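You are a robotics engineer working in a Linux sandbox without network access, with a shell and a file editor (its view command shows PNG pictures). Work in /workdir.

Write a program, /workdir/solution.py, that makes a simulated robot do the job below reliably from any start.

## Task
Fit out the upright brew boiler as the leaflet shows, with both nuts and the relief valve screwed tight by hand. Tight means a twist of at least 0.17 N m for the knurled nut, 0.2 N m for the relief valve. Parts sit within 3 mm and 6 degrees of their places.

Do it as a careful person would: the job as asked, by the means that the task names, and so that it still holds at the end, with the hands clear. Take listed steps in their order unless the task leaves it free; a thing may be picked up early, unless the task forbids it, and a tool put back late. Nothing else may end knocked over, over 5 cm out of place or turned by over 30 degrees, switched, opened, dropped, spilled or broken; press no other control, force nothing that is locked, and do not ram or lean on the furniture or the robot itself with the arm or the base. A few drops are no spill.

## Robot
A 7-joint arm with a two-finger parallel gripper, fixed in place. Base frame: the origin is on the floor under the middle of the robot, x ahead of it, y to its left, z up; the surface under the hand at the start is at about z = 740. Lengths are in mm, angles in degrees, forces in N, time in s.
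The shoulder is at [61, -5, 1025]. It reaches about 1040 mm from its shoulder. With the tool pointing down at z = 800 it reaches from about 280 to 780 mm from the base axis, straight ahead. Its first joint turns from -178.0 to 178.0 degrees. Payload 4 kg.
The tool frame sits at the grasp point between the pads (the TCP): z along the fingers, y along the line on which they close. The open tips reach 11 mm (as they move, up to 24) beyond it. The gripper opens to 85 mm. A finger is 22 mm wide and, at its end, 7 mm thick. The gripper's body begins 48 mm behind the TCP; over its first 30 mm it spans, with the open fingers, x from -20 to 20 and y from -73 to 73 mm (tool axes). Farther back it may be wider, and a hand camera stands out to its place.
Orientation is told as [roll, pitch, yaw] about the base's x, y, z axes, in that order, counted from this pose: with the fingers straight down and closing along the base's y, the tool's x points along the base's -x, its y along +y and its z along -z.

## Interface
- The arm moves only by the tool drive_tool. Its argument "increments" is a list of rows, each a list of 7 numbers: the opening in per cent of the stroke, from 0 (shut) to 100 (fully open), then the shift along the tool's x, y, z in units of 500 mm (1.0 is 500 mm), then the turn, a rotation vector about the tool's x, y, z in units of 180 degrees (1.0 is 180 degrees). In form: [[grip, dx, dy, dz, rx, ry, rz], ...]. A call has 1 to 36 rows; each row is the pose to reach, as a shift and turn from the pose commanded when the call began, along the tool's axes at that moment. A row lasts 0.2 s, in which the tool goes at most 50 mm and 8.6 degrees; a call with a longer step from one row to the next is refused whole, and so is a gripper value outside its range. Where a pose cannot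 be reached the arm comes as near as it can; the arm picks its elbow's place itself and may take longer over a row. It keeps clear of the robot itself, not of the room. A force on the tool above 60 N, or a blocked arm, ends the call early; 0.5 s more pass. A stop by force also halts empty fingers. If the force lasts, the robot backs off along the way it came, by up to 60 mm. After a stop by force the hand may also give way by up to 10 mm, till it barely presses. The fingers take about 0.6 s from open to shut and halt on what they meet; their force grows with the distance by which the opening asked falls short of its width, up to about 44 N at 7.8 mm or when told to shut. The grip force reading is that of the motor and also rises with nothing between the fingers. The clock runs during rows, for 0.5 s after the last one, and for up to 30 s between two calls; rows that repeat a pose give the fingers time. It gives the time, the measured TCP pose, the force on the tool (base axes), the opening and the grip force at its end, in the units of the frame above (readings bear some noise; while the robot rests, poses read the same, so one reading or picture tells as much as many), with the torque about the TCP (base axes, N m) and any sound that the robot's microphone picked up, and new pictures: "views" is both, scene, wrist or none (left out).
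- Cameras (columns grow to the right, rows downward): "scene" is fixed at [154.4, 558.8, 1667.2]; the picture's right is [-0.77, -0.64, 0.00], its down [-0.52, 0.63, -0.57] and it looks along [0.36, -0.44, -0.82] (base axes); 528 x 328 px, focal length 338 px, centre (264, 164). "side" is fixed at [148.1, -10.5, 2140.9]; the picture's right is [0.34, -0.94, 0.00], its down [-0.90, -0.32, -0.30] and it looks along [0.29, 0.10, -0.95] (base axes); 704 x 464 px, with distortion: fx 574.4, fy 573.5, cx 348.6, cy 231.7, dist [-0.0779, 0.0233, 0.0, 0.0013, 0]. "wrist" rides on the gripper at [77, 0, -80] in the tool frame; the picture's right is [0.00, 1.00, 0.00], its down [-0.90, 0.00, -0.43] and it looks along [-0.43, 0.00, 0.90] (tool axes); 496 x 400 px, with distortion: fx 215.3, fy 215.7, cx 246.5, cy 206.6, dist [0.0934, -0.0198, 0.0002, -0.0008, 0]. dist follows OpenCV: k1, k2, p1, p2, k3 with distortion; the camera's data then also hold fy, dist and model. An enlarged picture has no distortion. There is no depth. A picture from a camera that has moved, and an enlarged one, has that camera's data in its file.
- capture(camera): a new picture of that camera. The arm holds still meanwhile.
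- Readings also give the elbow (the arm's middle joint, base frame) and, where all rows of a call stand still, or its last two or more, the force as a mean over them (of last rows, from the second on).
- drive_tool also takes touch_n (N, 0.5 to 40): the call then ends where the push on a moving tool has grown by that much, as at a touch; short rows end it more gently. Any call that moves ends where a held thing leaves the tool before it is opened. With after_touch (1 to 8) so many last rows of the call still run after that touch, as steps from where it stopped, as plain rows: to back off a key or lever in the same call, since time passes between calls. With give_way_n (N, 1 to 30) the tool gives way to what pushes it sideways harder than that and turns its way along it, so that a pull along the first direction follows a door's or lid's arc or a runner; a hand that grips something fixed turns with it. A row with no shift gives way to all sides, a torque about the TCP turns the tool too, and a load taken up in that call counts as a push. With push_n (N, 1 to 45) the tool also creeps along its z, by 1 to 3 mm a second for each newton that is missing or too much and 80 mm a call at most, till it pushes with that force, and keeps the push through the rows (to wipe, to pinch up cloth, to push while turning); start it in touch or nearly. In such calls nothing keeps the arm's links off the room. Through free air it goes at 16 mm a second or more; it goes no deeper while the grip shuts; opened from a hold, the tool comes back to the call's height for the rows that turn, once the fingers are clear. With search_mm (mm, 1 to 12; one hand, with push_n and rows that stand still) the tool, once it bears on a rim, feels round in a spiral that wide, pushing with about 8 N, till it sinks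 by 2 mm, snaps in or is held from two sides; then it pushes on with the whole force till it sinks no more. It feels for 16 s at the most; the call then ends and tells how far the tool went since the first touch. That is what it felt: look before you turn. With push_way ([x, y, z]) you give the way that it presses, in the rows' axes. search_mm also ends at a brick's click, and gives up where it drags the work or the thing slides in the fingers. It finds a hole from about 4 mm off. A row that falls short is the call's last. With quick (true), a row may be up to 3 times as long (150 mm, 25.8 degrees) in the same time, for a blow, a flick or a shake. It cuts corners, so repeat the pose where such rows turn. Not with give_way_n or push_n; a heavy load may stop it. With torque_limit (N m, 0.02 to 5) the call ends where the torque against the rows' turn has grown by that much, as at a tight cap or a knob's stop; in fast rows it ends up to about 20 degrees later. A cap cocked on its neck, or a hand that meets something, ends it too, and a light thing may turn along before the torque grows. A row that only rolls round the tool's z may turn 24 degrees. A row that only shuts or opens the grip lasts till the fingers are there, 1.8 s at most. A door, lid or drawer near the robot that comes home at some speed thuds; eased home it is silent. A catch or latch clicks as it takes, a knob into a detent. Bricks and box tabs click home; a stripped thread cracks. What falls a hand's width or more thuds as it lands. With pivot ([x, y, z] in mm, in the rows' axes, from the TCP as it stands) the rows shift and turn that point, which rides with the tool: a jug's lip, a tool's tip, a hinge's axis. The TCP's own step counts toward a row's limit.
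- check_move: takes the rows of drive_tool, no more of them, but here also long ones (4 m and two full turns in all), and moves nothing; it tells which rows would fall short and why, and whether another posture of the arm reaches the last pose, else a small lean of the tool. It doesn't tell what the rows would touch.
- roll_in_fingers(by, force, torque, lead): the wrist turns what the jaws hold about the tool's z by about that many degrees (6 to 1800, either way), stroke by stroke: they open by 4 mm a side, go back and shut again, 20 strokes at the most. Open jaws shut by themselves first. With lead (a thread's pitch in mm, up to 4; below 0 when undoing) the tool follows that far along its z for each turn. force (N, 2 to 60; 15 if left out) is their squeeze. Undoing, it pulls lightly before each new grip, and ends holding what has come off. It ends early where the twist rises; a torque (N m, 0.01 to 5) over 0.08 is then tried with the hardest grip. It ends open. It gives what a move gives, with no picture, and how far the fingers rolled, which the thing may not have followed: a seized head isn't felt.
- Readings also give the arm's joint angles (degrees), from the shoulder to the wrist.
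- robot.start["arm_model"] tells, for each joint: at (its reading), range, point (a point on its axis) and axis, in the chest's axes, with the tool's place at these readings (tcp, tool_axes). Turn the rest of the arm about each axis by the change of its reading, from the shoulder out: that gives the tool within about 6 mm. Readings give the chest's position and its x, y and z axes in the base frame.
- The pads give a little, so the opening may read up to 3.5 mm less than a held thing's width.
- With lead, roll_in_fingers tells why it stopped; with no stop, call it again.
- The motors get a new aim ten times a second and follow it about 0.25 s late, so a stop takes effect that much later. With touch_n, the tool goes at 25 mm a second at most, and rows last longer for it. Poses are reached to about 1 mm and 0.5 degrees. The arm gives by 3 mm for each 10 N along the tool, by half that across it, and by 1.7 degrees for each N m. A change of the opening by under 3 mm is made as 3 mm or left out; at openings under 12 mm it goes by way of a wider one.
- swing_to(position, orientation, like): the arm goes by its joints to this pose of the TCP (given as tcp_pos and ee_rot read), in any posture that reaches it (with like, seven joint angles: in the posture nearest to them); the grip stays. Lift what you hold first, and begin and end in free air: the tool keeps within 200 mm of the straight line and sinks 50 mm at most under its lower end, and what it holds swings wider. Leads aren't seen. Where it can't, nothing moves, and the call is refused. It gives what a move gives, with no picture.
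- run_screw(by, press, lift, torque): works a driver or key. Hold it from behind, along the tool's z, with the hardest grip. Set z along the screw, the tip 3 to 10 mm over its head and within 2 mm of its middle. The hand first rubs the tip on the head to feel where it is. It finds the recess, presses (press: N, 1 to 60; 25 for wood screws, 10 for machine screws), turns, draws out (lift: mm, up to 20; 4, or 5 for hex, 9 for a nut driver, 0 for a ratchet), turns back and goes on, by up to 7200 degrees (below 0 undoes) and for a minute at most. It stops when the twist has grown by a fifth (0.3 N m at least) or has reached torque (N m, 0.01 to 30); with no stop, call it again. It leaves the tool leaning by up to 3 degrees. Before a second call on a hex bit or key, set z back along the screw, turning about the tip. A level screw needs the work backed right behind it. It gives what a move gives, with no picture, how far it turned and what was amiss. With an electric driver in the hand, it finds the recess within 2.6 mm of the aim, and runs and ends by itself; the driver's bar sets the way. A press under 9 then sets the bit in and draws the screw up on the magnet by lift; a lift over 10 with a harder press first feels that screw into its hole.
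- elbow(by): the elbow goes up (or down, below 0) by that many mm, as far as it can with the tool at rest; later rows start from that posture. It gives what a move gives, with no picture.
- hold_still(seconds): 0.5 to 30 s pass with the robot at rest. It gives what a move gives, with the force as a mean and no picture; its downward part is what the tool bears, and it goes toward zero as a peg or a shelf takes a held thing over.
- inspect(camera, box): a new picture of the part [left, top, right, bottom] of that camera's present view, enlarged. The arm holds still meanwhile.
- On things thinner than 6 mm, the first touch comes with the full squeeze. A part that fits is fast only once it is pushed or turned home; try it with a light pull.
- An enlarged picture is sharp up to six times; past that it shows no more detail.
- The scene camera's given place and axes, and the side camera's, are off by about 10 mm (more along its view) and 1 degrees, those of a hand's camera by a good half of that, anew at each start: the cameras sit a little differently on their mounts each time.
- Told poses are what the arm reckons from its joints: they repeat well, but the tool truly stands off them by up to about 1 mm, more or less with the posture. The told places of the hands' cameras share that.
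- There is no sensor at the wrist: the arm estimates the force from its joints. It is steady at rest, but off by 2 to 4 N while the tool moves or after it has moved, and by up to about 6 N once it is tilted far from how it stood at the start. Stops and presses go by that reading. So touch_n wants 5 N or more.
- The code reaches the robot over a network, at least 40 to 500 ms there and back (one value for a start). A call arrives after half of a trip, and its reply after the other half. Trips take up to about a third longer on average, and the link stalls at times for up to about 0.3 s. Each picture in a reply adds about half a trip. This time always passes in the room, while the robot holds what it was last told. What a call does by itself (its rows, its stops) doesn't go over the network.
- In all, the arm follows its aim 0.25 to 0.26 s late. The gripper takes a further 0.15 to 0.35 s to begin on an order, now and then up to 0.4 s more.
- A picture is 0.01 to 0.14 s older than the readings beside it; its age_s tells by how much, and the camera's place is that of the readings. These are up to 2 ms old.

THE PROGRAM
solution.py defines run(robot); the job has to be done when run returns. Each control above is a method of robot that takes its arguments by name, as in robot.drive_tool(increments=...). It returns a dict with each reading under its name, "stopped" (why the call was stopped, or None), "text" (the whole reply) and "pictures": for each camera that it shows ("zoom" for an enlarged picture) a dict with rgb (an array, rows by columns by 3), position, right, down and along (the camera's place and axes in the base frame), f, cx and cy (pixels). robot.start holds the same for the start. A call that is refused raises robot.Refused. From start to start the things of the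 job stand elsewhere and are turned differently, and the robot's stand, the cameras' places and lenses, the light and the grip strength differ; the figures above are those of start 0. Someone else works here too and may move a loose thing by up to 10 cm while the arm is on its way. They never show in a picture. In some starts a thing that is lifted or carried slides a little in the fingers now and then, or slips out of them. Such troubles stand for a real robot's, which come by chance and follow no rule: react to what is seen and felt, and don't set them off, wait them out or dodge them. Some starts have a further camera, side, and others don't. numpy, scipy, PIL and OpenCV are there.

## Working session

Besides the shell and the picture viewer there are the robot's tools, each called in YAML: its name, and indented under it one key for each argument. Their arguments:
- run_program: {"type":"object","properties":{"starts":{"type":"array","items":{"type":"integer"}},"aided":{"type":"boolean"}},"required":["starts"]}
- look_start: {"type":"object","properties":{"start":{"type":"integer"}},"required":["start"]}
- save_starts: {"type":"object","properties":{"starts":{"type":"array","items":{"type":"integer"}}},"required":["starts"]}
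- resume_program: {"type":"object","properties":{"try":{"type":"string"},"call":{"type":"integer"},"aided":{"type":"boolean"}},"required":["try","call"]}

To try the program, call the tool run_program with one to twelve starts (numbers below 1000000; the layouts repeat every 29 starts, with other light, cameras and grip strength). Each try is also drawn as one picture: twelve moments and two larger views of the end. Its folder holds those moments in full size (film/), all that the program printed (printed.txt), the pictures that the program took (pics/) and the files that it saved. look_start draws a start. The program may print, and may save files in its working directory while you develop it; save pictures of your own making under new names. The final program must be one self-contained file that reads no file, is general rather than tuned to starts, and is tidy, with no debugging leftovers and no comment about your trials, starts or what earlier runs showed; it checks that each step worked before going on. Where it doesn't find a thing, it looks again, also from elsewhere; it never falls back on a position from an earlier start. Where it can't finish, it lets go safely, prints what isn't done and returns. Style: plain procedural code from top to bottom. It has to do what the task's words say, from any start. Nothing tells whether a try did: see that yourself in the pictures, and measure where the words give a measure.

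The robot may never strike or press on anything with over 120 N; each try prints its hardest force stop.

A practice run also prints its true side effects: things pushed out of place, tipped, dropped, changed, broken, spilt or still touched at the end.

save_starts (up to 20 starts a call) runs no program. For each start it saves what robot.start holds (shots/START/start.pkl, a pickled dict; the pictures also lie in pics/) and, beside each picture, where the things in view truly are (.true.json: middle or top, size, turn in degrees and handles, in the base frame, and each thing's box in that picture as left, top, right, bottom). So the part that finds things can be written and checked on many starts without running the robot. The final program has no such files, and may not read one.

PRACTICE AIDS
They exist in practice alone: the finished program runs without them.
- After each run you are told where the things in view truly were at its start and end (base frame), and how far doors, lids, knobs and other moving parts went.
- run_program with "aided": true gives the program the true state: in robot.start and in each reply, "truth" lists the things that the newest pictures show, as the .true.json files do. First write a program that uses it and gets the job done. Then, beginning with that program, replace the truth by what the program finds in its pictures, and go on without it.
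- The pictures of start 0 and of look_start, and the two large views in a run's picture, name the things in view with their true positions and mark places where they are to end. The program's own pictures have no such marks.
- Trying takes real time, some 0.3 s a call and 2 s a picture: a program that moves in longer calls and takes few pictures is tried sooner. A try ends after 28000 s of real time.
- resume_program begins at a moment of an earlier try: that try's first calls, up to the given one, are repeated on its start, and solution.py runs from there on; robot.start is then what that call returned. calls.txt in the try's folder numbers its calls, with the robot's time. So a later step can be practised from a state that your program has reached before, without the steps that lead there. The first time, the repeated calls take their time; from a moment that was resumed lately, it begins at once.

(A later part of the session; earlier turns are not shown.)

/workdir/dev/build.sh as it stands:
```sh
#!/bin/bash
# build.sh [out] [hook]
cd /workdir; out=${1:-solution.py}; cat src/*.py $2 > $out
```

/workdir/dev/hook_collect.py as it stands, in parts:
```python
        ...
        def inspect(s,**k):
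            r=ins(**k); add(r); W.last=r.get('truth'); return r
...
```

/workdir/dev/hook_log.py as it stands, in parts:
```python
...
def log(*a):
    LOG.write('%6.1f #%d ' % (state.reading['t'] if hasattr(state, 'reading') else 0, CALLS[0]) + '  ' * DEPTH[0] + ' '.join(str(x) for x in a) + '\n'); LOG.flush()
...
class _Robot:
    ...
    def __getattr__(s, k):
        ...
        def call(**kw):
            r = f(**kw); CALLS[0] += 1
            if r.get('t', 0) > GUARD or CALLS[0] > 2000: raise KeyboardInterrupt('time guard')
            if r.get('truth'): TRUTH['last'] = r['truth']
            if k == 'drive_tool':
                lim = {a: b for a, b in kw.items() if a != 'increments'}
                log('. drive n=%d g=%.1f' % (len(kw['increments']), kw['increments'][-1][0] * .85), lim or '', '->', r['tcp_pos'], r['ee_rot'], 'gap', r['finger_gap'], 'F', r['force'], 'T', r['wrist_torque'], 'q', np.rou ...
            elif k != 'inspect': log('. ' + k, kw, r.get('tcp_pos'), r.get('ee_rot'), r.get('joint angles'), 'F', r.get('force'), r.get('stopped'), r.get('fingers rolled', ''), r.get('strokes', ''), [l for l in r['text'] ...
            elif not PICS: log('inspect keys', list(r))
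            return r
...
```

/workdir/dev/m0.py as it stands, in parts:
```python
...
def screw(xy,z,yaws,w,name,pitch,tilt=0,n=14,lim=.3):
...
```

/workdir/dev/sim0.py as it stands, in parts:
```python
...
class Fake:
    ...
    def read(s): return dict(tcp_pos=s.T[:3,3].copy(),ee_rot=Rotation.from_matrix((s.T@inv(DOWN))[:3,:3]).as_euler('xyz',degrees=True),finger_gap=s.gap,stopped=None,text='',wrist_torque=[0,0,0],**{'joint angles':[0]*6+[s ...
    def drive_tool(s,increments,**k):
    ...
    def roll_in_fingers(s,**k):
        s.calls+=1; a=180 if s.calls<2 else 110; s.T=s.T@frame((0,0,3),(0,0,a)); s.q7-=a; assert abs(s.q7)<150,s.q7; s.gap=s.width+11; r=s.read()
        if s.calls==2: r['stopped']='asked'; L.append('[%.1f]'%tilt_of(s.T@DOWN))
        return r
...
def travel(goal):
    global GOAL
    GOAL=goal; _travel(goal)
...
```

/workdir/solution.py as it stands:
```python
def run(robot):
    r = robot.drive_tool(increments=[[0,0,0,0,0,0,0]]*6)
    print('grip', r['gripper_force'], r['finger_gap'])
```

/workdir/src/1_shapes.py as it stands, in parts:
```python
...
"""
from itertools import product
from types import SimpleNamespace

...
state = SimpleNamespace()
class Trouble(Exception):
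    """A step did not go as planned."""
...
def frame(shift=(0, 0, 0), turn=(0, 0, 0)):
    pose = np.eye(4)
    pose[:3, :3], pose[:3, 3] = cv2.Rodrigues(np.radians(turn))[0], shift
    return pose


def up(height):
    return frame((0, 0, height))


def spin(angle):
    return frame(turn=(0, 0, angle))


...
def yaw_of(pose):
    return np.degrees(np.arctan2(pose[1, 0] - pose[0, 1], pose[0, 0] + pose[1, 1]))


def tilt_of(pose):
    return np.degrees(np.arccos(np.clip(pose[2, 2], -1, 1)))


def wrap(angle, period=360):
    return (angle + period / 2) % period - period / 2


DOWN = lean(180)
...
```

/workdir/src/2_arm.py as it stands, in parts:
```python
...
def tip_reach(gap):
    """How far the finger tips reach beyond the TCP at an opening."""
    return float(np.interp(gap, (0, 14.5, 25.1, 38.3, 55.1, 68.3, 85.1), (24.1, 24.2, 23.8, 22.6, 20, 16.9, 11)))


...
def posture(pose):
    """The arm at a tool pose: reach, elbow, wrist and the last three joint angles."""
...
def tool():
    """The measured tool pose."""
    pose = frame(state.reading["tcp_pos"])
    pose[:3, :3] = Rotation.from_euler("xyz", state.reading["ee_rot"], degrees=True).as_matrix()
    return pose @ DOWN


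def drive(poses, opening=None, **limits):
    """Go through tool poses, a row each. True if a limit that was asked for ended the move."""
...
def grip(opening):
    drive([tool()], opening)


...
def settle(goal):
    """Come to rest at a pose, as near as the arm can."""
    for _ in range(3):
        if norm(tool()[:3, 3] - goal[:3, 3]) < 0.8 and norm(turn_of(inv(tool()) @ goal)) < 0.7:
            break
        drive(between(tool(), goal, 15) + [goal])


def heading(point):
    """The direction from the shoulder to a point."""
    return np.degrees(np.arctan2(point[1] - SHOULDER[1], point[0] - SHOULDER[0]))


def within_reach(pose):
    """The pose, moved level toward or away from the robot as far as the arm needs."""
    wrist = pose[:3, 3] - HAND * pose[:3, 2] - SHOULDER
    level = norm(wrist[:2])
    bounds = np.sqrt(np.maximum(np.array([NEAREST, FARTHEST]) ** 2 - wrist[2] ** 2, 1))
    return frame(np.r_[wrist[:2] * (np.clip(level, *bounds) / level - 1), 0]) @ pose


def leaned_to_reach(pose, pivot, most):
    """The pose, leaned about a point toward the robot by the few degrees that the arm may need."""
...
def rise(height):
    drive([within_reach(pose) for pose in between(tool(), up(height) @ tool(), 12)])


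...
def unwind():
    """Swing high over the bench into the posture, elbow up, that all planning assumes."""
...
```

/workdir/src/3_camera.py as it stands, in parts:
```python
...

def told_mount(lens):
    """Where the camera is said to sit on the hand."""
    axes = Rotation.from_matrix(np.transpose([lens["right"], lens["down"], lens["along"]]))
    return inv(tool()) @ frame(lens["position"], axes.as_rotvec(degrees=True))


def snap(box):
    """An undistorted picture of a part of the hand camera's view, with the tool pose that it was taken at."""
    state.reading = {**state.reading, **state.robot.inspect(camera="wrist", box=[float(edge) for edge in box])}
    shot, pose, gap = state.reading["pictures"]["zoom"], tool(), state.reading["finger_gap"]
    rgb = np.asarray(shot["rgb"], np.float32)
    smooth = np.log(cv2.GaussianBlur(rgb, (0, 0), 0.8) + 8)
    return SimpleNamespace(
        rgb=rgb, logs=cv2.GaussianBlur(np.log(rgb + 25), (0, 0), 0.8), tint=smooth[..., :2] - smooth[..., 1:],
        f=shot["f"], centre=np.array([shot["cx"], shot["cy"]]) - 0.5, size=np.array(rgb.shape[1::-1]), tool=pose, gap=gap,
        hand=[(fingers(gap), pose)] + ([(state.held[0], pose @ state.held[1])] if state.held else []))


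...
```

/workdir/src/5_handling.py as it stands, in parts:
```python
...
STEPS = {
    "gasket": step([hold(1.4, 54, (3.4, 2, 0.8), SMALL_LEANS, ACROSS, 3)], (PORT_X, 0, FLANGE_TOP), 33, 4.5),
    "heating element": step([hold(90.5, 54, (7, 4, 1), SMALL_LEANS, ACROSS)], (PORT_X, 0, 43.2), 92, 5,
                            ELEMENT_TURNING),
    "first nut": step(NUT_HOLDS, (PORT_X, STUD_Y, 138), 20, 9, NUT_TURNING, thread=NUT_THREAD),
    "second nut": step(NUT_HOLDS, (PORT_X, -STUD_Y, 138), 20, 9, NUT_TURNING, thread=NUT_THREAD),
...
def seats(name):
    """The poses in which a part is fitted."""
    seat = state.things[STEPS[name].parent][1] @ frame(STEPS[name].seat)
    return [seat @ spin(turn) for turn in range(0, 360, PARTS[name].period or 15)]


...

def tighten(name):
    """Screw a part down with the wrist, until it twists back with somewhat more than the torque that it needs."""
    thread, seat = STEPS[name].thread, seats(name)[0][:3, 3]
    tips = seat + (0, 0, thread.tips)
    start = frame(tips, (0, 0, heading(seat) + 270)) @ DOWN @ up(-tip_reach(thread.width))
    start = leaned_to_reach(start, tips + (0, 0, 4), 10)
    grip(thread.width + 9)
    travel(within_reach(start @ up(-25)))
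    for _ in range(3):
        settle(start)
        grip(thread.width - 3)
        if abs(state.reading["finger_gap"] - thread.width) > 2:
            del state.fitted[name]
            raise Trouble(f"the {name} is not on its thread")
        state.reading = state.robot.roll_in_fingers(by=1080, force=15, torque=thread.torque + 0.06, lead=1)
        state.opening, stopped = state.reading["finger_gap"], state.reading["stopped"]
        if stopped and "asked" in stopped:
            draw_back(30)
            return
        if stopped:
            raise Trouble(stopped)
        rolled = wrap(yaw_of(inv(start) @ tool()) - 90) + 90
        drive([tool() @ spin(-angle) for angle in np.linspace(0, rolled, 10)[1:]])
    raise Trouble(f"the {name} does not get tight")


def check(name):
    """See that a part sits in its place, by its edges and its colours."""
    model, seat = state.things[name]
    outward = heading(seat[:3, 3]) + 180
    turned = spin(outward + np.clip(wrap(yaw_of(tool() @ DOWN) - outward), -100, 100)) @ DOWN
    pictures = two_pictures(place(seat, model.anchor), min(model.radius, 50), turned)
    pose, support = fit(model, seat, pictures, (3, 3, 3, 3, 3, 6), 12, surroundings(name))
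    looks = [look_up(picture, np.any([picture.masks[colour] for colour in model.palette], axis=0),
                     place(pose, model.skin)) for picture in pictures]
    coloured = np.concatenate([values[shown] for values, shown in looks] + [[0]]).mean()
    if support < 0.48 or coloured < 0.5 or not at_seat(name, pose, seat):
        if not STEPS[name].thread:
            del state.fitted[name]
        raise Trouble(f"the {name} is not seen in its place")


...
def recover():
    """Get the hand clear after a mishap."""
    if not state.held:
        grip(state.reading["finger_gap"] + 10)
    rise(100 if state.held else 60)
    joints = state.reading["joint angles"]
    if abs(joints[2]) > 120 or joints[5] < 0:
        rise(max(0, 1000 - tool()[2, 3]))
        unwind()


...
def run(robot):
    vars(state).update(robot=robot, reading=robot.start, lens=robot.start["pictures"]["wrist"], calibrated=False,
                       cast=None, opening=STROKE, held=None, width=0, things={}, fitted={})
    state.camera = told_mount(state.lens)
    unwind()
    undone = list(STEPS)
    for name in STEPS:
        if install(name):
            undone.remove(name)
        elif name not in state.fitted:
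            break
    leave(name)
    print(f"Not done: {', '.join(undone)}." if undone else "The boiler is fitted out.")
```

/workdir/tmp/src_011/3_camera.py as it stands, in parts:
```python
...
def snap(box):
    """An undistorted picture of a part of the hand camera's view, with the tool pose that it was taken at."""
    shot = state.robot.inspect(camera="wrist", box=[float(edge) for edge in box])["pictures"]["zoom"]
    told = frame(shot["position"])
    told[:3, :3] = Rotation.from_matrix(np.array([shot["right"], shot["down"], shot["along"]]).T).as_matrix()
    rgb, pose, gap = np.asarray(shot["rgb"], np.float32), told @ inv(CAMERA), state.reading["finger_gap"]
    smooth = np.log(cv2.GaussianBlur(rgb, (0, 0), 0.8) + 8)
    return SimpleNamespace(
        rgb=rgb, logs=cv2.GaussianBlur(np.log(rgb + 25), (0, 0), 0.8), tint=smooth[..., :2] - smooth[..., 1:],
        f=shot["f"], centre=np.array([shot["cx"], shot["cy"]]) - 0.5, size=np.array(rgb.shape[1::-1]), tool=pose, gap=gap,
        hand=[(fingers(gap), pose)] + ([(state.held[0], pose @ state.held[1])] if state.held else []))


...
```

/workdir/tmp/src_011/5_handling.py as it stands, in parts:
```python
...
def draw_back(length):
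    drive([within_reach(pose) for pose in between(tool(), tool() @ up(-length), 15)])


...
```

run_program:
  starts: [0,19,11,9,1,2,3,4,5,6,7,8]
  aided: true

```text
start 0: the program ran to its end; ended at 2 s after 1 calls; force stops 0; side effects: none; picture: runs/017_start0/film.png
truly, at the start (base frame, mm): upright brew boiler middle [588.0, 162.0, 816.0], turned 21.0 degrees; flange gasket middle [574.0, 465.0, 757.0], turned -77.0 degrees; coiled heating element middle [607.0, -189.0, 790.0], turned 31.0 degrees; thermostat probe middle [628.0, -14.0, 787.0], turned -86.0 degrees; copper washer middle [591.0, 382.0, 757.0], turned -77.0 degrees; knurled nut middle [351.0, 418.0, 746.0], turned 62.0 degrees; knurled nut middle [393.0, 314.0, 746.0], turned 101.0 degrees; relief valve middle [586.0, 0.0, 760.0], turned -164.0 degrees; kitting board middle [587.0, -67.0, 790.0], turned -86.0 degrees
truly, at the end (base frame, mm): upright brew boiler middle [588.0, 162.0, 816.0], turned 21.0 degrees; flange gasket middle [574.0, 465.0, 757.0], turned -77.0 degrees; coiled heating element middle [607.0, -189.0, 790.0], turned 31.0 degrees; thermostat probe middle [628.0, -14.0, 787.0], turned -86.0 degrees; copper washer middle [591.0, 382.0, 757.0], turned -77.0 degrees; knurled nut middle [351.0, 418.0, 746.0], turned 62.0 degrees; knurled nut middle [393.0, 314.0, 746.0], turned 101.0 degrees; relief valve middle [586.0, 0.0, 760.0], turned -164.0 degrees; kitting board middle [587.0, -67.0, 790.0], turned -86.0 degrees
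grip 33.9 0.0

start 19: the program ran to its end; ended at 3 s after 1 calls; force stops 0; side effects: none; picture: runs/017_start19/film.png
truly, at the start (base frame, mm): upright brew boiler middle [734.0, 108.0, 816.0], turned -23.0 degrees; flange gasket middle [704.0, 355.0, 757.0], turned -90.0 degrees; coiled heating element middle [557.0, 19.0, 790.0], turned 160.0 degrees; thermostat probe middle [748.0, -204.0, 787.0], turned -126.0 degrees; copper washer middle [701.0, 270.0, 757.0], turned -90.0 degrees; knurled nut middle [567.0, 439.0, 746.0], turned -14.0 degrees; knurled nut middle [481.0, 284.0, 746.0], turned -128.0 degrees; relief valve middle [634.0, -147.0, 760.0], turned -24.0 degrees; kitting board middle [660.0, 310.0, 748.0], turned -90.0 degrees
truly, at the end (base frame, mm): upright brew boiler middle [734.0, 108.0, 816.0], turned -23.0 degrees; flange gasket middle [704.0, 355.0, 757.0], turned -90.0 degrees; coiled heating element middle [557.0, 19.0, 790.0], turned 160.0 degrees; thermostat probe middle [748.0, -204.0, 787.0], turned -126.0 degrees; copper washer middle [701.0, 270.0, 757.0], turned -90.0 degrees; knurled nut middle [567.0, 439.0, 746.0], turned -14.0 degrees; knurled nut middle [481.0, 284.0, 746.0], turned -128.0 degrees; relief valve middle [634.0, -147.0, 760.0], turned -24.0 degrees; kitting board middle [660.0, 310.0, 748.0], turned -90.0 degrees
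grip 17.2 0.0

start 11: the program ran to its end; ended at 3 s after 1 calls; force stops 0; side effects: none; picture: runs/017_start11/film.png
truly, at the start (base frame, mm): upright brew boiler middle [734.0, 93.0, 816.0], turned 11.0 degrees; flange gasket middle [631.0, 360.0, 757.0], turned -100.0 degrees; coiled heating element middle [552.0, 37.0, 790.0], turned 44.0 degrees; thermostat probe middle [729.0, -91.0, 787.0], turned -100.0 degrees; copper washer middle [613.0, 277.0, 757.0], turned -100.0 degrees; knurled nut middle [505.0, 382.0, 754.0], turned -94.0 degrees; knurled nut middle [547.0, 236.0, 751.0], turned 135.0 degrees; relief valve middle [537.0, -107.0, 752.0], turned -38.0 degrees; kitting board middle [676.0, -133.0, 790.0], turned -100.0 degrees
truly, at the end (base frame, mm): upright brew boiler middle [734.0, 93.0, 816.0], turned 11.0 degrees; flange gasket middle [631.0, 360.0, 757.0], turned -100.0 degrees; coiled heating element middle [552.0, 37.0, 790.0], turned 44.0 degrees; thermostat probe middle [729.0, -91.0, 787.0], turned -100.0 degrees; copper washer middle [613.0, 277.0, 757.0], turned -100.0 degrees; knurled nut middle [505.0, 382.0, 754.0], turned -94.0 degrees; knurled nut middle [547.0, 236.0, 751.0], turned 135.0 degrees; relief valve middle [537.0, -107.0, 752.0], turned -38.0 degrees; kitting board middle [676.0, -133.0, 790.0], turned -100.0 degrees
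grip 22.6 0.0

start 9: the program ran to its end; ended at 3 s after 1 calls; force stops 0; side effects: none; picture: runs/017_start9/film.png
truly, at the start (base frame, mm): upright brew boiler middle [708.0, -25.0, 816.0], turned -98.0 degrees; flange gasket middle [740.0, 299.0, 757.0], turned -99.0 degrees; coiled heating element middle [735.0, -270.0, 762.0], turned -115.0 degrees; thermostat probe middle [622.0, -200.0, 787.0], turned -86.0 degrees; copper washer middle [725.0, 215.0, 757.0], turned -99.0 degrees; knurled nut middle [552.0, 265.0, 746.0], turned 28.0 degrees; knurled nut middle [625.0, 106.0, 746.0], turned 128.0 degrees; relief valve middle [583.0, -220.0, 760.0], turned 102.0 degrees; kitting board middle [581.0, -253.0, 790.0], turned -86.0 degrees
truly, at the end (base frame, mm): upright brew boiler middle [708.0, -25.0, 816.0], turned -98.0 degrees; flange gasket middle [740.0, 299.0, 757.0], turned -99.0 degrees; coiled heating element middle [735.0, -270.0, 762.0], turned -115.0 degrees; thermostat probe middle [622.0, -200.0, 787.0], turned -86.0 degrees; copper washer middle [725.0, 215.0, 757.0], turned -99.0 degrees; knurled nut middle [552.0, 265.0, 746.0], turned 28.0 degrees; knurled nut middle [625.0, 106.0, 746.0], turned 128.0 degrees; relief valve middle [583.0, -220.0, 760.0], turned 102.0 degrees; kitting board middle [581.0, -253.0, 790.0], turned -86.0 degrees
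grip 16.9 0.0

start 1: the program ran to its end; ended at 2 s after 1 calls; force stops 0; side effects: none; picture: runs/017_start1/film.png
truly, at the start (base frame, mm): upright brew boiler middle [601.0, 154.0, 816.0], turned -60.0 degrees; flange gasket middle [629.0, 450.0, 757.0], turned -84.0 degrees; coiled heating element middle [723.0, -123.0, 790.0], turned -103.0 degrees; thermostat probe middle [638.0, -55.0, 787.0], turned -79.0 degrees; copper washer middle [636.0, 365.0, 757.0], turned -84.0 degrees; knurled nut middle [456.0, 539.0, 746.0], turned 103.0 degrees; knurled nut middle [500.0, 411.0, 754.0], turned -34.0 degrees; relief valve middle [447.0, -25.0, 752.0], turned -95.0 degrees; kitting board middle [604.0, -113.0, 790.0], turned -79.0 degrees
truly, at the end (base frame, mm): upright brew boiler middle [601.0, 154.0, 816.0], turned -60.0 degrees; flange gasket middle [629.0, 450.0, 757.0], turned -84.0 degrees; coiled heating element middle [723.0, -123.0, 790.0], turned -103.0 degrees; thermostat probe middle [638.0, -55.0, 787.0], turned -79.0 degrees; copper washer middle [636.0, 365.0, 757.0], turned -84.0 degrees; knurled nut middle [456.0, 539.0, 746.0], turned 103.0 degrees; knurled nut middle [500.0, 411.0, 754.0], turned -34.0 degrees; relief valve middle [447.0, -25.0, 752.0], turned -95.0 degrees; kitting board middle [604.0, -113.0, 790.0], turned -79.0 degrees
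grip 34.6 0.0

start 2: the program ran to its end; ended at 2 s after 1 calls; force stops 0; side effects: none; picture: runs/017_start2/film.png
truly, at the start (base frame, mm): upright brew boiler middle [566.0, 125.0, 816.0], turned 131.0 degrees; flange gasket middle [609.0, 423.0, 757.0], turned -90.0 degrees; coiled heating element middle [587.0, -252.0, 790.0], turned 119.0 degrees; thermostat probe middle [584.0, -92.0, 787.0], turned -75.0 degrees; copper washer middle [605.0, 338.0, 757.0], turned -90.0 degrees; knurled nut middle [391.0, 293.0, 746.0], turned -10.0 degrees; knurled nut middle [541.0, 320.0, 754.0], turned -4.0 degrees; relief valve middle [332.0, -68.0, 752.0], turned -64.0 degrees; kitting board middle [554.0, -152.0, 790.0], turned -75.0 degrees; leaflet middle [799.0, 46.0, 873.0], turned -88.0 degrees
truly, at the end (base frame, mm): upright brew boiler middle [566.0, 125.0, 816.0], turned 131.0 degrees; flange gasket middle [609.0, 423.0, 757.0], turned -90.0 degrees; coiled heating element middle [587.0, -252.0, 790.0], turned 119.0 degrees; thermostat probe middle [584.0, -92.0, 787.0], turned -75.0 degrees; copper washer middle [605.0, 338.0, 757.0], turned -90.0 degrees; knurled nut middle [391.0, 293.0, 746.0], turned -10.0 degrees; knurled nut middle [541.0, 320.0, 754.0], turned -4.0 degrees; relief valve middle [332.0, -68.0, 752.0], turned -64.0 degrees; kitting board middle [554.0, -152.0, 790.0], turned -75.0 degrees; leaflet middle [799.0, 46.0, 873.0], turned -88.0 degrees
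grip 25.8 0.0

start 3: the program ran to its end; ended at 3 s after 1 calls; force stops 0; side effects: none; picture: runs/017_start3/film.png
truly, at the start (base frame, mm): upright brew boiler middle [536.0, 217.0, 816.0], turned -2.0 degrees; flange gasket middle [658.0, 469.0, 757.0], turned -97.0 degrees; coiled heating element middle [634.0, 13.0, 790.0], turned -26.0 degrees; thermostat probe middle [645.0, -66.0, 787.0], turned -93.0 degrees; copper washer middle [645.0, 385.0, 757.0], turned -97.0 degrees; knurled nut middle [438.0, 354.0, 746.0], turned 63.0 degrees; knurled nut middle [591.0, 370.0, 754.0], turned -15.0 degrees; relief valve middle [559.0, -109.0, 760.0], turned -45.0 degrees
truly, at the end (base frame, mm): upright brew boiler middle [536.0, 217.0, 816.0], turned -2.0 degrees; flange gasket middle [658.0, 469.0, 757.0], turned -97.0 degrees; coiled heating element middle [634.0, 13.0, 790.0], turned -26.0 degrees; thermostat probe middle [645.0, -66.0, 787.0], turned -93.0 degrees; copper washer middle [645.0, 385.0, 757.0], turned -97.0 degrees; knurled nut middle [438.0, 354.0, 746.0], turned 63.0 degrees; knurled nut middle [591.0, 370.0, 754.0], turned -15.0 degrees; relief valve middle [559.0, -109.0, 760.0], turned -45.0 degrees
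grip 30.3 0.0

start 4: the program ran to its end; ended at 3 s after 1 calls; force stops 0; side effects: none; picture: runs/017_start4/film.png
truly, at the start (base frame, mm): upright brew boiler middle [549.0, 161.0, 816.0], turned 33.0 degrees; flange gasket middle [674.0, 466.0, 757.0], turned -105.0 degrees; coiled heating element middle [614.0, -46.0, 798.0], turned -47.0 degrees; thermostat probe middle [663.0, -86.0, 787.0], turned -124.0 degrees; copper washer middle [649.0, 384.0, 757.0], turned -105.0 degrees; knurled nut middle [600.0, 392.0, 754.0], turned -60.0 degrees; knurled nut middle [438.0, 327.0, 746.0], turned -27.0 degrees; relief valve middle [513.0, -52.0, 759.0], turned 53.0 degrees
truly, at the end (base frame, mm): upright brew boiler middle [549.0, 161.0, 816.0], turned 33.0 degrees; flange gasket middle [674.0, 466.0, 757.0], turned -105.0 degrees; coiled heating element middle [614.0, -46.0, 798.0], turned -47.0 degrees; thermostat probe middle [663.0, -86.0, 787.0], turned -124.0 degrees; copper washer middle [649.0, 384.0, 757.0], turned -105.0 degrees; knurled nut middle [600.0, 392.0, 754.0], turned -60.0 degrees; knurled nut middle [438.0, 327.0, 746.0], turned -27.0 degrees; relief valve middle [513.0, -52.0, 759.0], turned 53.0 degrees
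grip 18.9 0.0

start 5: the program ran to its end; ended at 3 s after 1 calls; force stops 0; side effects: none; picture: runs/017_start5/film.png
truly, at the start (base frame, mm): upright brew boiler middle [704.0, 129.0, 816.0], turned 78.0 degrees; flange gasket middle [643.0, 377.0, 757.0], turned -93.0 degrees; coiled heating element middle [520.0, -122.0, 790.0], turned 171.0 degrees; thermostat probe middle [759.0, -59.0, 787.0], turned -65.0 degrees; copper washer middle [636.0, 293.0, 757.0], turned -93.0 degrees; knurled nut middle [638.0, 516.0, 746.0], turned -104.0 degrees; knurled nut middle [594.0, 309.0, 754.0], turned -83.0 degrees; relief valve middle [577.0, -19.0, 752.0], turned 28.0 degrees
truly, at the end (base frame, mm): upright brew boiler middle [704.0, 129.0, 816.0], turned 78.0 degrees; flange gasket middle [643.0, 377.0, 757.0], turned -93.0 degrees; coiled heating element middle [520.0, -122.0, 790.0], turned 171.0 degrees; thermostat probe middle [759.0, -59.0, 787.0], turned -65.0 degrees; copper washer middle [636.0, 293.0, 757.0], turned -93.0 degrees; knurled nut middle [638.0, 516.0, 746.0], turned -104.0 degrees; knurled nut middle [594.0, 309.0, 754.0], turned -83.0 degrees; relief valve middle [577.0, -19.0, 752.0], turned 28.0 degrees
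grip 18.9 0.0

start 6: the program ran to its end; ended at 2 s after 1 calls; force stops 0; side effects: none; picture: runs/017_start6/film.png
truly, at the start (base frame, mm): upright brew boiler middle [711.0, 19.0, 816.0], turned 2.0 degrees; flange gasket middle [616.0, 337.0, 757.0], turned -88.0 degrees; coiled heating element middle [541.0, 17.0, 790.0], turned 30.0 degrees; thermostat probe middle [778.0, -118.0, 787.0], turned -88.0 degrees; copper washer middle [616.0, 252.0, 757.0], turned -88.0 degrees; knurled nut middle [495.0, 295.0, 754.0], turned -177.0 degrees; knurled nut middle [609.0, 137.0, 746.0], turned -32.0 degrees; relief valve middle [737.0, -265.0, 757.0], turned 170.0 degrees; kitting board middle [574.0, 291.0, 748.0], turned -88.0 degrees
truly, at the end (base frame, mm): upright brew boiler middle [711.0, 19.0, 816.0], turned 2.0 degrees; flange gasket middle [616.0, 337.0, 757.0], turned -88.0 degrees; coiled heating element middle [541.0, 17.0, 790.0], turned 30.0 degrees; thermostat probe middle [778.0, -118.0, 787.0], turned -88.0 degrees; copper washer middle [616.0, 252.0, 757.0], turned -88.0 degrees; knurled nut middle [495.0, 295.0, 754.0], turned -177.0 degrees; knurled nut middle [609.0, 137.0, 746.0], turned -32.0 degrees; relief valve middle [737.0, -265.0, 757.0], turned 170.0 degrees; kitting board middle [574.0, 291.0, 748.0], turned -88.0 degrees
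grip 31.2 0.0

start 7: the program ran to its end; ended at 2 s after 1 calls; force stops 0; side effects: none; picture: runs/017_start7/film.png
truly, at the start (base frame, mm): upright brew boiler middle [532.0, 48.0, 816.0], turned 13.0 degrees; flange gasket middle [538.0, 323.0, 757.0], turned -73.0 degrees; coiled heating element middle [642.0, -220.0, 790.0], turned -60.0 degrees; thermostat probe middle [566.0, -215.0, 787.0], turned -98.0 degrees; copper washer middle [560.0, 240.0, 757.0], turned -73.0 degrees; knurled nut middle [445.0, 203.0, 754.0], turned -15.0 degrees; knurled nut middle [593.0, 206.0, 754.0], turned -45.0 degrees; relief valve middle [508.0, -162.0, 758.0], turned -26.0 degrees; kitting board middle [509.0, 267.0, 748.0], turned -73.0 degrees
truly, at the end (base frame, mm): upright brew boiler middle [532.0, 48.0, 816.0], turned 13.0 degrees; flange gasket middle [538.0, 323.0, 757.0], turned -73.0 degrees; coiled heating element middle [642.0, -220.0, 790.0], turned -60.0 degrees; thermostat probe middle [566.0, -215.0, 787.0], turned -98.0 degrees; copper washer middle [560.0, 240.0, 757.0], turned -73.0 degrees; knurled nut middle [445.0, 203.0, 754.0], turned -15.0 degrees; knurled nut middle [593.0, 206.0, 754.0], turned -45.0 degrees; relief valve middle [508.0, -162.0, 758.0], turned -26.0 degrees; kitting board middle [509.0, 267.0, 748.0], turned -73.0 degrees
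grip 27.4 0.0

start 8: the program ran to its end; ended at 3 s after 1 calls; force stops 0; side effects: none; picture: runs/017_start8/film.png
truly, at the start (base frame, mm): upright brew boiler middle [534.0, 34.0, 816.0], turned -124.0 degrees; flange gasket middle [662.0, 328.0, 757.0], turned -93.0 degrees; coiled heating element middle [631.0, -179.0, 790.0], turned 27.0 degrees; thermostat probe middle [564.0, -177.0, 787.0], turned -86.0 degrees; copper washer middle [655.0, 244.0, 757.0], turned -93.0 degrees; knurled nut middle [511.0, 285.0, 750.0], turned 68.0 degrees; knurled nut middle [456.0, 238.0, 746.0], turned -151.0 degrees; relief valve middle [340.0, -173.0, 752.0], turned 2.0 degrees
truly, at the end (base frame, mm): upright brew boiler middle [534.0, 34.0, 816.0], turned -124.0 degrees; flange gasket middle [662.0, 328.0, 757.0], turned -93.0 degrees; coiled heating element middle [631.0, -179.0, 790.0], turned 27.0 degrees; thermostat probe middle [564.0, -177.0, 787.0], turned -86.0 degrees; copper washer middle [655.0, 244.0, 757.0], turned -93.0 degrees; knurled nut middle [511.0, 285.0, 750.0], turned 68.0 degrees; knurled nut middle [456.0, 238.0, 746.0], turned -151.0 degrees; relief valve middle [340.0, -173.0, 752.0], turned 2.0 degrees
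grip 33.3 0.0
```

```bash
cd /workdir && sed -n '/> tighten first/,$p' runs/015_start0/log.txt | head -24 | cut -c1-420; grep -n "inspect keys" runs/015_start0/log.txt; ls runs/015_start0/pics | head -5; cat runs/015_start0/pics/$(ls runs/015_start0/pics | grep json | sed -n 6p)
```

```text
 178.2 #98   > tighten first nut
 178.2 #99     . drive n=1 g=33.0  -> [554.4, 188.3, 939.0] [0.2, -0.2, 126.4] gap 32.8 F [1.4, 1.6, 0.0] T [-0.14, 0.21, -0.08] q [ 27  35  11  78  -7  68 -69]  
 179.0 #100     . drive n=24 g=33.0  -> [554.3, 187.7, 931.4] [0.1, 0.0, -69.1] gap 32.8 F [0.1, -0.3, 0.6] T [0.06, 0.12, -0.05] q [  4  38 -29  78  19  68  76]  
 184.5 #101     . drive n=3 g=33.0  -> [554.1, 187.0, 906.5] [0.1, 0.0, -69.2] gap 32.8 F [-0.7, 1.0, -0.3] T [-0.09, -0.02, -0.03] q [  4  40 -29  81  20  64  75]  
 185.7 #102     . drive n=1 g=21.0  -> [554.5, 187.2, 906.6] [0.0, 0.0, -69.7] gap 24.4 F [1.8, 2.0, 0.1] T [0.0, -0.07, -0.06] q [  5  40 -28  80  20  64  74]  
 186.9 #103     . roll_in_fingers {'by': 1080, 'force': 15, 'torque': 0.23, 'lead': 1} [554.3, 187.5, 905.1] [0.8, 0.0, 0.1] [46.0, 42.2, 46.3, 82.9, -32.3, 68.4, -175.1] F [-0.4, -0.9, -0.1] None 1010.0 6 
 252.2 #104     . drive n=9 g=36.1  -> [554.1, 187.5, 905.3] [0.6, 0.2, -26.7] gap 36.1 F [0.7, 0.4, -0.2] T [-0.06, 0.07, 0.01] q [  55   81  115   83  -84  116 -175]  ['out of reach, approached as far as the arm can: row 4 (row 4: joint 6, 7 at its end (1 is at the shoulder); short by 0.0 mm and 4.0 degrees)']
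 254.3 #104   PRINT Trouble with the first nut: a pose was out of reach.
 254.3 #104   > recover 
 254.3 #105     . drive n=1 g=46.1  -> [554.1, 187.4, 905.3] [0.6, 0.2, -26.7] gap 46.0 F [0.6, 0.5, -0.1] T [-0.07, 0.06, 0.02] q [  55   81  115   83  -84  116 -175]  
 255.5 #106     . drive n=6 g=46.1  -> [552.2, 186.1, 934.2] [0.6, 0.2, -26.7] gap 46.0 F [-1.8, 0.4, -2.5] T [-0.05, -0.06, -0.18] q [  55   78  116   81  -82  117 -176]  ['out of reach, approached as far as the arm can: row 4 (row 4: joint 6, 7 at its end (1 is at the shoulder); short by 11.0 mm and 0.0 degrees)']
 257.0 #106   PRINT Trouble with the first nut: a pose was out of reach.
 257.0 #106   > recover 
 257.0 #107     . drive n=1 g=56.0  -> [552.2, 186.2, 934.3] [0.6, 0.2, -26.7] gap 56.1 F [-1.8, 0.4, -2.5] T [-0.05, -0.05, -0.18] q [  55   78  116   81  -82  117 -176]  
 258.0 #108     . drive n=6 g=56.0  -> [551.7, 184.4, 954.1] [0.6, 0.2, -26.2] gap 56.1 F [-0.4, 0.9, -0.9] T [-0.17, 0.02, -0.2] q [  54   76  116   80  -80  118 -175]  ['out of reach, approached as far as the arm can: row 3 (row 3: joint 6, 7 at its end (1 is at the shoulder); short by 11.0 mm and 0.0 degrees)']
 259.2 #108   PRINT Trouble with the first nut: a pose was out of reach.
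 259.2 #108   > recover 
 259.2 #109     . drive n=1 g=66.1  -> [551.5, 184.4, 953.8] [0.9, 0.1, -26.2] gap 66.0 F [-0.7, -0.1, -0.3] T [0.03, -0.05, -0.03] q [  54   76  116   80  -80  118 -175]  
 260.4 #110     . drive n=6 g=66.1  -> [550.5, 183.3, 973.7] [0.9, 0.2, -25.7] gap 66.0 F [0.6, -0.5, -1.8] T [0.14, 0.1, -0.08] q [  54   73  116   78  -78  118 -176]  ['out of reach, approached as far as the arm can: row 3 (row 3: joint 6, 7 at its end (1 is at the shoulder); short by 11.0 mm and 0.0 degrees)']
 261.7 #110   PRINT Trouble with the first nut: a pose was out of reach.
 261.7 #110   > recover 
 261.7 #111     . drive n=1 g=76.0  -> [550.4, 183.0, 973.3] [1.3, 0.0, -25.7] gap 75.9 F [-0.4, 0.0, -1.7] T [0.15, -0.01, -0.09] q [  55   73  116   79  -78  118 -175]  
 262.9 #112     . drive n=5 g=76.0  -> [549.9, 181.9, 985.1] [1.3, 0.0, -25.7] gap 75.9 F [-0.5, 1.1, -2.5] T [-0.16, -0.12, -0.11] q [  55   71  115   78  -77  118 -176]  ['out of reach, approached as far as the arm can: row 2 (row 2: joint 6, 7 at its end (1 is at the shoulder); short by 13.0 mm and 0.0 degrees)']
 263.9 #112   PRINT Trouble with the first nut: a pose was out of reach.
7:  16.3 #4       inspect keys ['stopped', 'text', '1.43 times; it has an f, cx and cy of its own', 'truth', 'pictures']
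000_scene.json
000_scene.png
000_side.json
000_side.png
000_wrist.json
{"position": [462.8, 191.6, 1149.6], "right": [0.9373, 0.3485, -0.0002], "down": [0.3144, -0.8454, 0.4318], "along": [0.1504, -0.4048, -0.9019], "f": 307.1, "cx": 245.6, "cy": 274.2, "age_s": 0.036}
```

```bash
cd /workdir && python3 - <<'E'
def sub(p,a,b):
    s=open(p).read(); assert s.count(a)==1,(p,a,s.count(a)); open(p,'w').write(s.replace(a,b))
sub('src/3_camera.py','''def told_mount(lens):
    """Where the camera is said to sit on the hand."""
    axes = Rotation.from_matrix(np.transpose([lens["right"], lens["down"], lens["along"]]))
    return inv(tool()) @ frame(lens["position"], axes.as_rotvec(degrees=True))
''','''def told_eye(shot):
    """Where the camera is said to have been for a picture."""
    axes = Rotation.from_matrix(np.transpose([shot["right"], shot["down"], shot["along"]]))
    return frame(shot["position"], axes.as_rotvec(degrees=True))


def note_camera():
    """Note the hand camera's lens, and where it is said to sit on the hand."""
    state.reading = state.robot.drive_tool(increments=[[100, 0, 0, 0, 0, 0, 0]] * 4, views="wrist")
    state.lens = state.reading["pictures"]["wrist"]
    state.camera = state.told_camera = inv(tool()) @ told_eye(state.lens)
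''')
sub('src/3_camera.py','''    state.reading = {**state.reading, **state.robot.inspect(camera="wrist", box=[float(edge) for edge in box])}
    shot, pose, gap = state.reading["pictures"]["zoom"], tool(), state.reading["finger_gap"]
''','''    shot = state.robot.inspect(camera="wrist", box=[float(edge) for edge in box])["pictures"]["zoom"]
    pose, gap = told_eye(shot) @ inv(state.told_camera), state.reading["finger_gap"]
''')
sub('src/5_handling.py','''    vars(state).update(robot=robot, reading=robot.start, lens=robot.start["pictures"]["wrist"], calibrated=False,
                       cast=None, opening=STROKE, held=None, width=0, things={}, fitted={})
    state.camera = told_mount(state.lens)
    unwind()
''','''    vars(state).update(robot=robot, reading=robot.start, calibrated=False, cast=None, opening=STROKE, held=None,
                       width=0, things={}, fitted={})
    unwind()
    note_camera()
''')
s=open('src/5_handling.py').read()
a=s.index('def tighten(name):'); b=s.index('def check(name):')
s=s[:a]+'''def screw(torque):
    """Roll what is between the fingers clockwise, for a minute or up to a torque, and turn the open hand back.

    Return how far the fingers rolled, and whether the torque was reached.
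    """
    start, joint = tool(), state.reading["joint angles"][6]
    try:
        reply = state.reading = state.robot.roll_in_fingers(by=1080, force=15, torque=torque, lead=1)
    except state.robot.Refused as refusal:
        raise Trouble(f"the turn was refused: {refusal}") from None
    wound = joint - reply["joint angles"][6]
    wound += wrap(yaw_of(inv(start) @ tool()) - wound)
    drive([tool() @ spin(-angle) for angle in np.linspace(0, wound, 2 + int(abs(wound) / 20))[1:]], reply["finger_gap"])
    if reply["stopped"] and "asked" not in reply["stopped"]:
        raise Trouble(reply["stopped"])
    return reply["fingers rolled"], bool(reply["stopped"])


def tighten(name):
    """Screw a part down until, taken afresh, it stands more than the torque that it needs and hardly turns.

    The margin over that torque shrinks from one go to the next, for the fingers may slip before it.
    """
    thread, seat = STEPS[name].thread, seats(name)[0][:3, 3]
    tips = seat + (0, 0, thread.tips)
    start = frame(tips, (0, 0, heading(seat) + 270)) @ DOWN @ up(-tip_reach(thread.width))
    start = leaned_to_reach(start, tips + (0, 0, 4), 10)
    grip(thread.width + 9)
    travel(within_reach(start @ up(-25)))
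    for margin in (0.06, 0.06, 0.06, 0.035, 0.035, 0.02, 0.01):
        settle(start)
        grip(thread.width - 3)
        if abs(state.reading["finger_gap"] - thread.width) > 2:
            del state.fitted[name]
            raise Trouble(f"the {name} is not on its thread")
        rolled, tight = screw(thread.torque + margin)
        if tight and rolled < 90:
            draw_back(30)
            return
    raise Trouble(f"the {name} does not get tight")


'''+s[b:]
open('src/5_handling.py','w').write(s)
sub('src/5_handling.py','''    """Get the hand clear after a mishap."""
    if not state.held:
        grip(state.reading["finger_gap"] + 10)
    rise(100 if state.held else 60)
    joints = state.reading["joint angles"]
    if abs(joints[2]) > 120 or joints[5] < 0:
        rise(max(0, 1000 - tool()[2, 3]))
        unwind()
''','''    """Get the hand clear after a mishap, and the arm back into its usual posture."""
    with suppress(Trouble):
        if not state.held:
            grip(state.reading["finger_gap"] + 10)
        rise(100 if state.held else 60)
    joints = state.reading["joint angles"]
    if abs(joints[2]) > 90 or joints[5] < 0 or abs(joints[6] - np.clip(posture(tool()).roll, -120, 120)) > 50:
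        with suppress(Trouble):
            rise(max(0, 1000 - tool()[2, 3]))
        unwind()
''')
sub('src/1_shapes.py','from itertools import product\n','from contextlib import suppress\nfrom itertools import product\n')
sub('dev/hook_log.py','''            elif not PICS:''','''            if k == 'roll_in_fingers':
                t = s.r.capture(camera='wrist').get('truth') or []
                log('  grip', r.get('gripper_force'), 'truth', [(x['name'][-6:], x['centre'], x['yaw']) for x in t if 'nut' in x['name'] or 'valve' in x['name'] or 'boiler' in x['name']])
            elif k == 'inspect' and not PICS:''')
sub('dev/sim0.py','''        s.calls+=1; a=180 if s.calls<2 else 110; s.T=s.T@frame((0,0,3),(0,0,a)); s.q7-=a; assert abs(s.q7)<150,s.q7; s.gap=s.width+11; r=s.read()
        if s.calls==2: r['stopped']='asked'; L.append('[%.1f]'%tilt_of(s.T@DOWN))''','''        s.calls+=1; a=250 if s.calls<2 else 20; s.T=s.T@frame((0,0,3),(0,0,a)); s.q7-=a; assert abs(s.q7)<175,s.q7; s.gap=s.width+11; r=s.read(); r['fingers rolled']=a
        if s.calls==2: r['stopped']='asked'; L.append('[%.1f]'%tilt_of(s.T@DOWN))''')
E
python3 dev/sim0.py "range(0,10)" > tmp/s0.txt 2>&1 & python3 dev/sim0.py "range(10,20)" > tmp/s1.txt 2>&1; wait; cat tmp/s0.txt tmp/s1.txt
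```

```text
0 325s cpu 17 gask(a0 s0) elem(a0 s0) nut(a0 s0) [0.0] nut(a0 s0) [0.0] prob(a0 s0) wash(a0 s0) valv(a105 s12) valv(a75 s18) valv(a12 s12) [0.0]
1 296s cpu 5 gask(a6 s6) elem(a0 s0) nut(a0 s0) [0.0] nut(a0 s0) [0.0] prob(a0 s0) wash(a0 s0) valv(a60 s33) valv(a0 s0) [0.0]
2 315s cpu 5 gask(a0 s0) elem(a0 s0) nut(a0 s0) [0.0] nut(a0 s0) [0.0] prob(a0 s0) wash(a0 s0) valv(a60 s33) valv(a0 s0) [0.0]
3 328s cpu 14 gask(a18 s18) elem(a0 s0) nut(a0 s0) [0.0] nut(a0 s0) [0.0] prob(a0 s0) wash(a6 s6) valv(a90 s3) valv(a60 s33) valv(a0 s0) [0.0]
4 314s cpu 5 gask(a18 s18) elem(a0 s0) nut(a0 s0) [0.0] nut(a0 s0) [0.0] prob(a0 s0) wash(a6 s6) valv(a60 s14) valv(a0 s0) [0.0]
5 306s cpu 7 gask(a0 s0) elem(a0 s0) nut(a12 s12) [0.0] nut(a0 s0) [0.0] prob(a6 s6) wash(a0 s0) valv(a60 s33) valv(a18 s18) [0.0]
6 319s cpu 15 gask(a0 s0) elem(a0 s0) nut(a0 s0) [0.0] nut(a0 s0) [0.0] prob(a12 s12) wash(a6 s6) valv(a90 s12) valv(a60 s33) valv(a6 s6) [0.0]
7 300s cpu 5 gask(a0 s0) elem(a0 s0) nut(a0 s0) [0.0] nut(a0 s0) [0.0] prob(a0 s0) wash(a0 s0) valv(a45 s33) valv(a0 s0) [0.0]
8 305s cpu 7 gask(a0 s0) elem(a0 s0) nut(a28 s5) [0.0] nut(a0 s0) [0.0] prob(a0 s0) wash(a0 s0) valv(a60 s33) valv(a0 s0) [0.0]
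9 343s cpu 11 gask(a12 s12) elem*(a50 s39) elem(a0 s0) nut(a6 s6) [0.0] nut(a0 s0) [0.0] prob(a0 s0) wash(a0 s0) valv(a60 s33) valv(a6 s6) [0.0]
10 348s cpu 7 gask(a18 s18) elem(a75 s12) elem(a0 s0) nut(a0 s0) [0.0] nut(a0 s0) [0.0] prob(a0 s0) wash(a0 s0) valv(a60 s33) valv(a12 s12) [0.0]
11 312s cpu 6 gask(a0 s0) elem(a0 s0) nut(a0 s0) [0.0] nut(a0 s28) [0.0] prob(a0 s0) wash(a12 s12) valv(a60 s33) valv(a18 s18) [5.0]
12 322s cpu 13 gask(a0 s0) elem(a0 s0) nut(a0 s0) [0.0] nut(a0 s0) [0.0] prob(a0 s0) wash(a0 s0) valv(a90 s3) valv(a60 s33) valv(a0 s0) [0.0]
13 290s cpu 5 gask(a0 s0) elem(a12 s12) nut(a0 s0) [0.0] nut(a0 s0) [0.0] prob(a0 s0) wash(a0 s0) valv(a60 s33) valv(a0 s0) [0.0]
14 303s cpu 7 gask(a0 s0) elem(a0 s0) nut(a0 s0) [0.0] nut(a28 s9) [0.0] prob(a0 s0) wash(a0 s0) valv(a75 s18) valv(a6 s6) [0.0]
15 329s cpu 12 gask(a0 s0) elem(a18 s18) nut(a0 s0) [0.0] nut(a28 s12) [0.0] prob(a0 s0) wash(a0 s0) valv(a105 s12) valv(a75 s18) valv(a0 s0) [0.0]
16 303s cpu 5 gask(a0 s0) elem(a0 s0) nut(a0 s0) [0.0] nut(a0 s0) [0.0] prob(a0 s0) wash(a0 s0) valv(a60 s16) valv(a0 s0) [0.0]
17 302s cpu 5 gask(a0 s0) elem(a0 s0) nut(a0 s0) [0.0] nut(a0 s0) [0.0] prob(a0 s0) wash(a0 s0) valv(a60 s33) valv(a0 s0) [0.0]
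18 307s cpu 6 gask(a0 s0) elem(a0 s0) nut(a0 s0) [0.0] nut(a0 s0) [0.0] prob(a0 s0) wash(a0 s0) valv(a75 s18) valv(a0 s0) [0.0]
19 309s cpu 7 gask(a12 s12) elem(a6 s6) nut(a6 s6) [0.0] nut(a0 s0) [0.0] prob(a6 s6) wash(a12 s12) valv(a75 s18) valv(a18 s18) [4.3]
```

```bash
cd /workdir && dev/build.sh solution.py dev/hook_log.py && python3 -c "import ast;ast.parse(open('solution.py').read())"
```

```text
(no output)
```

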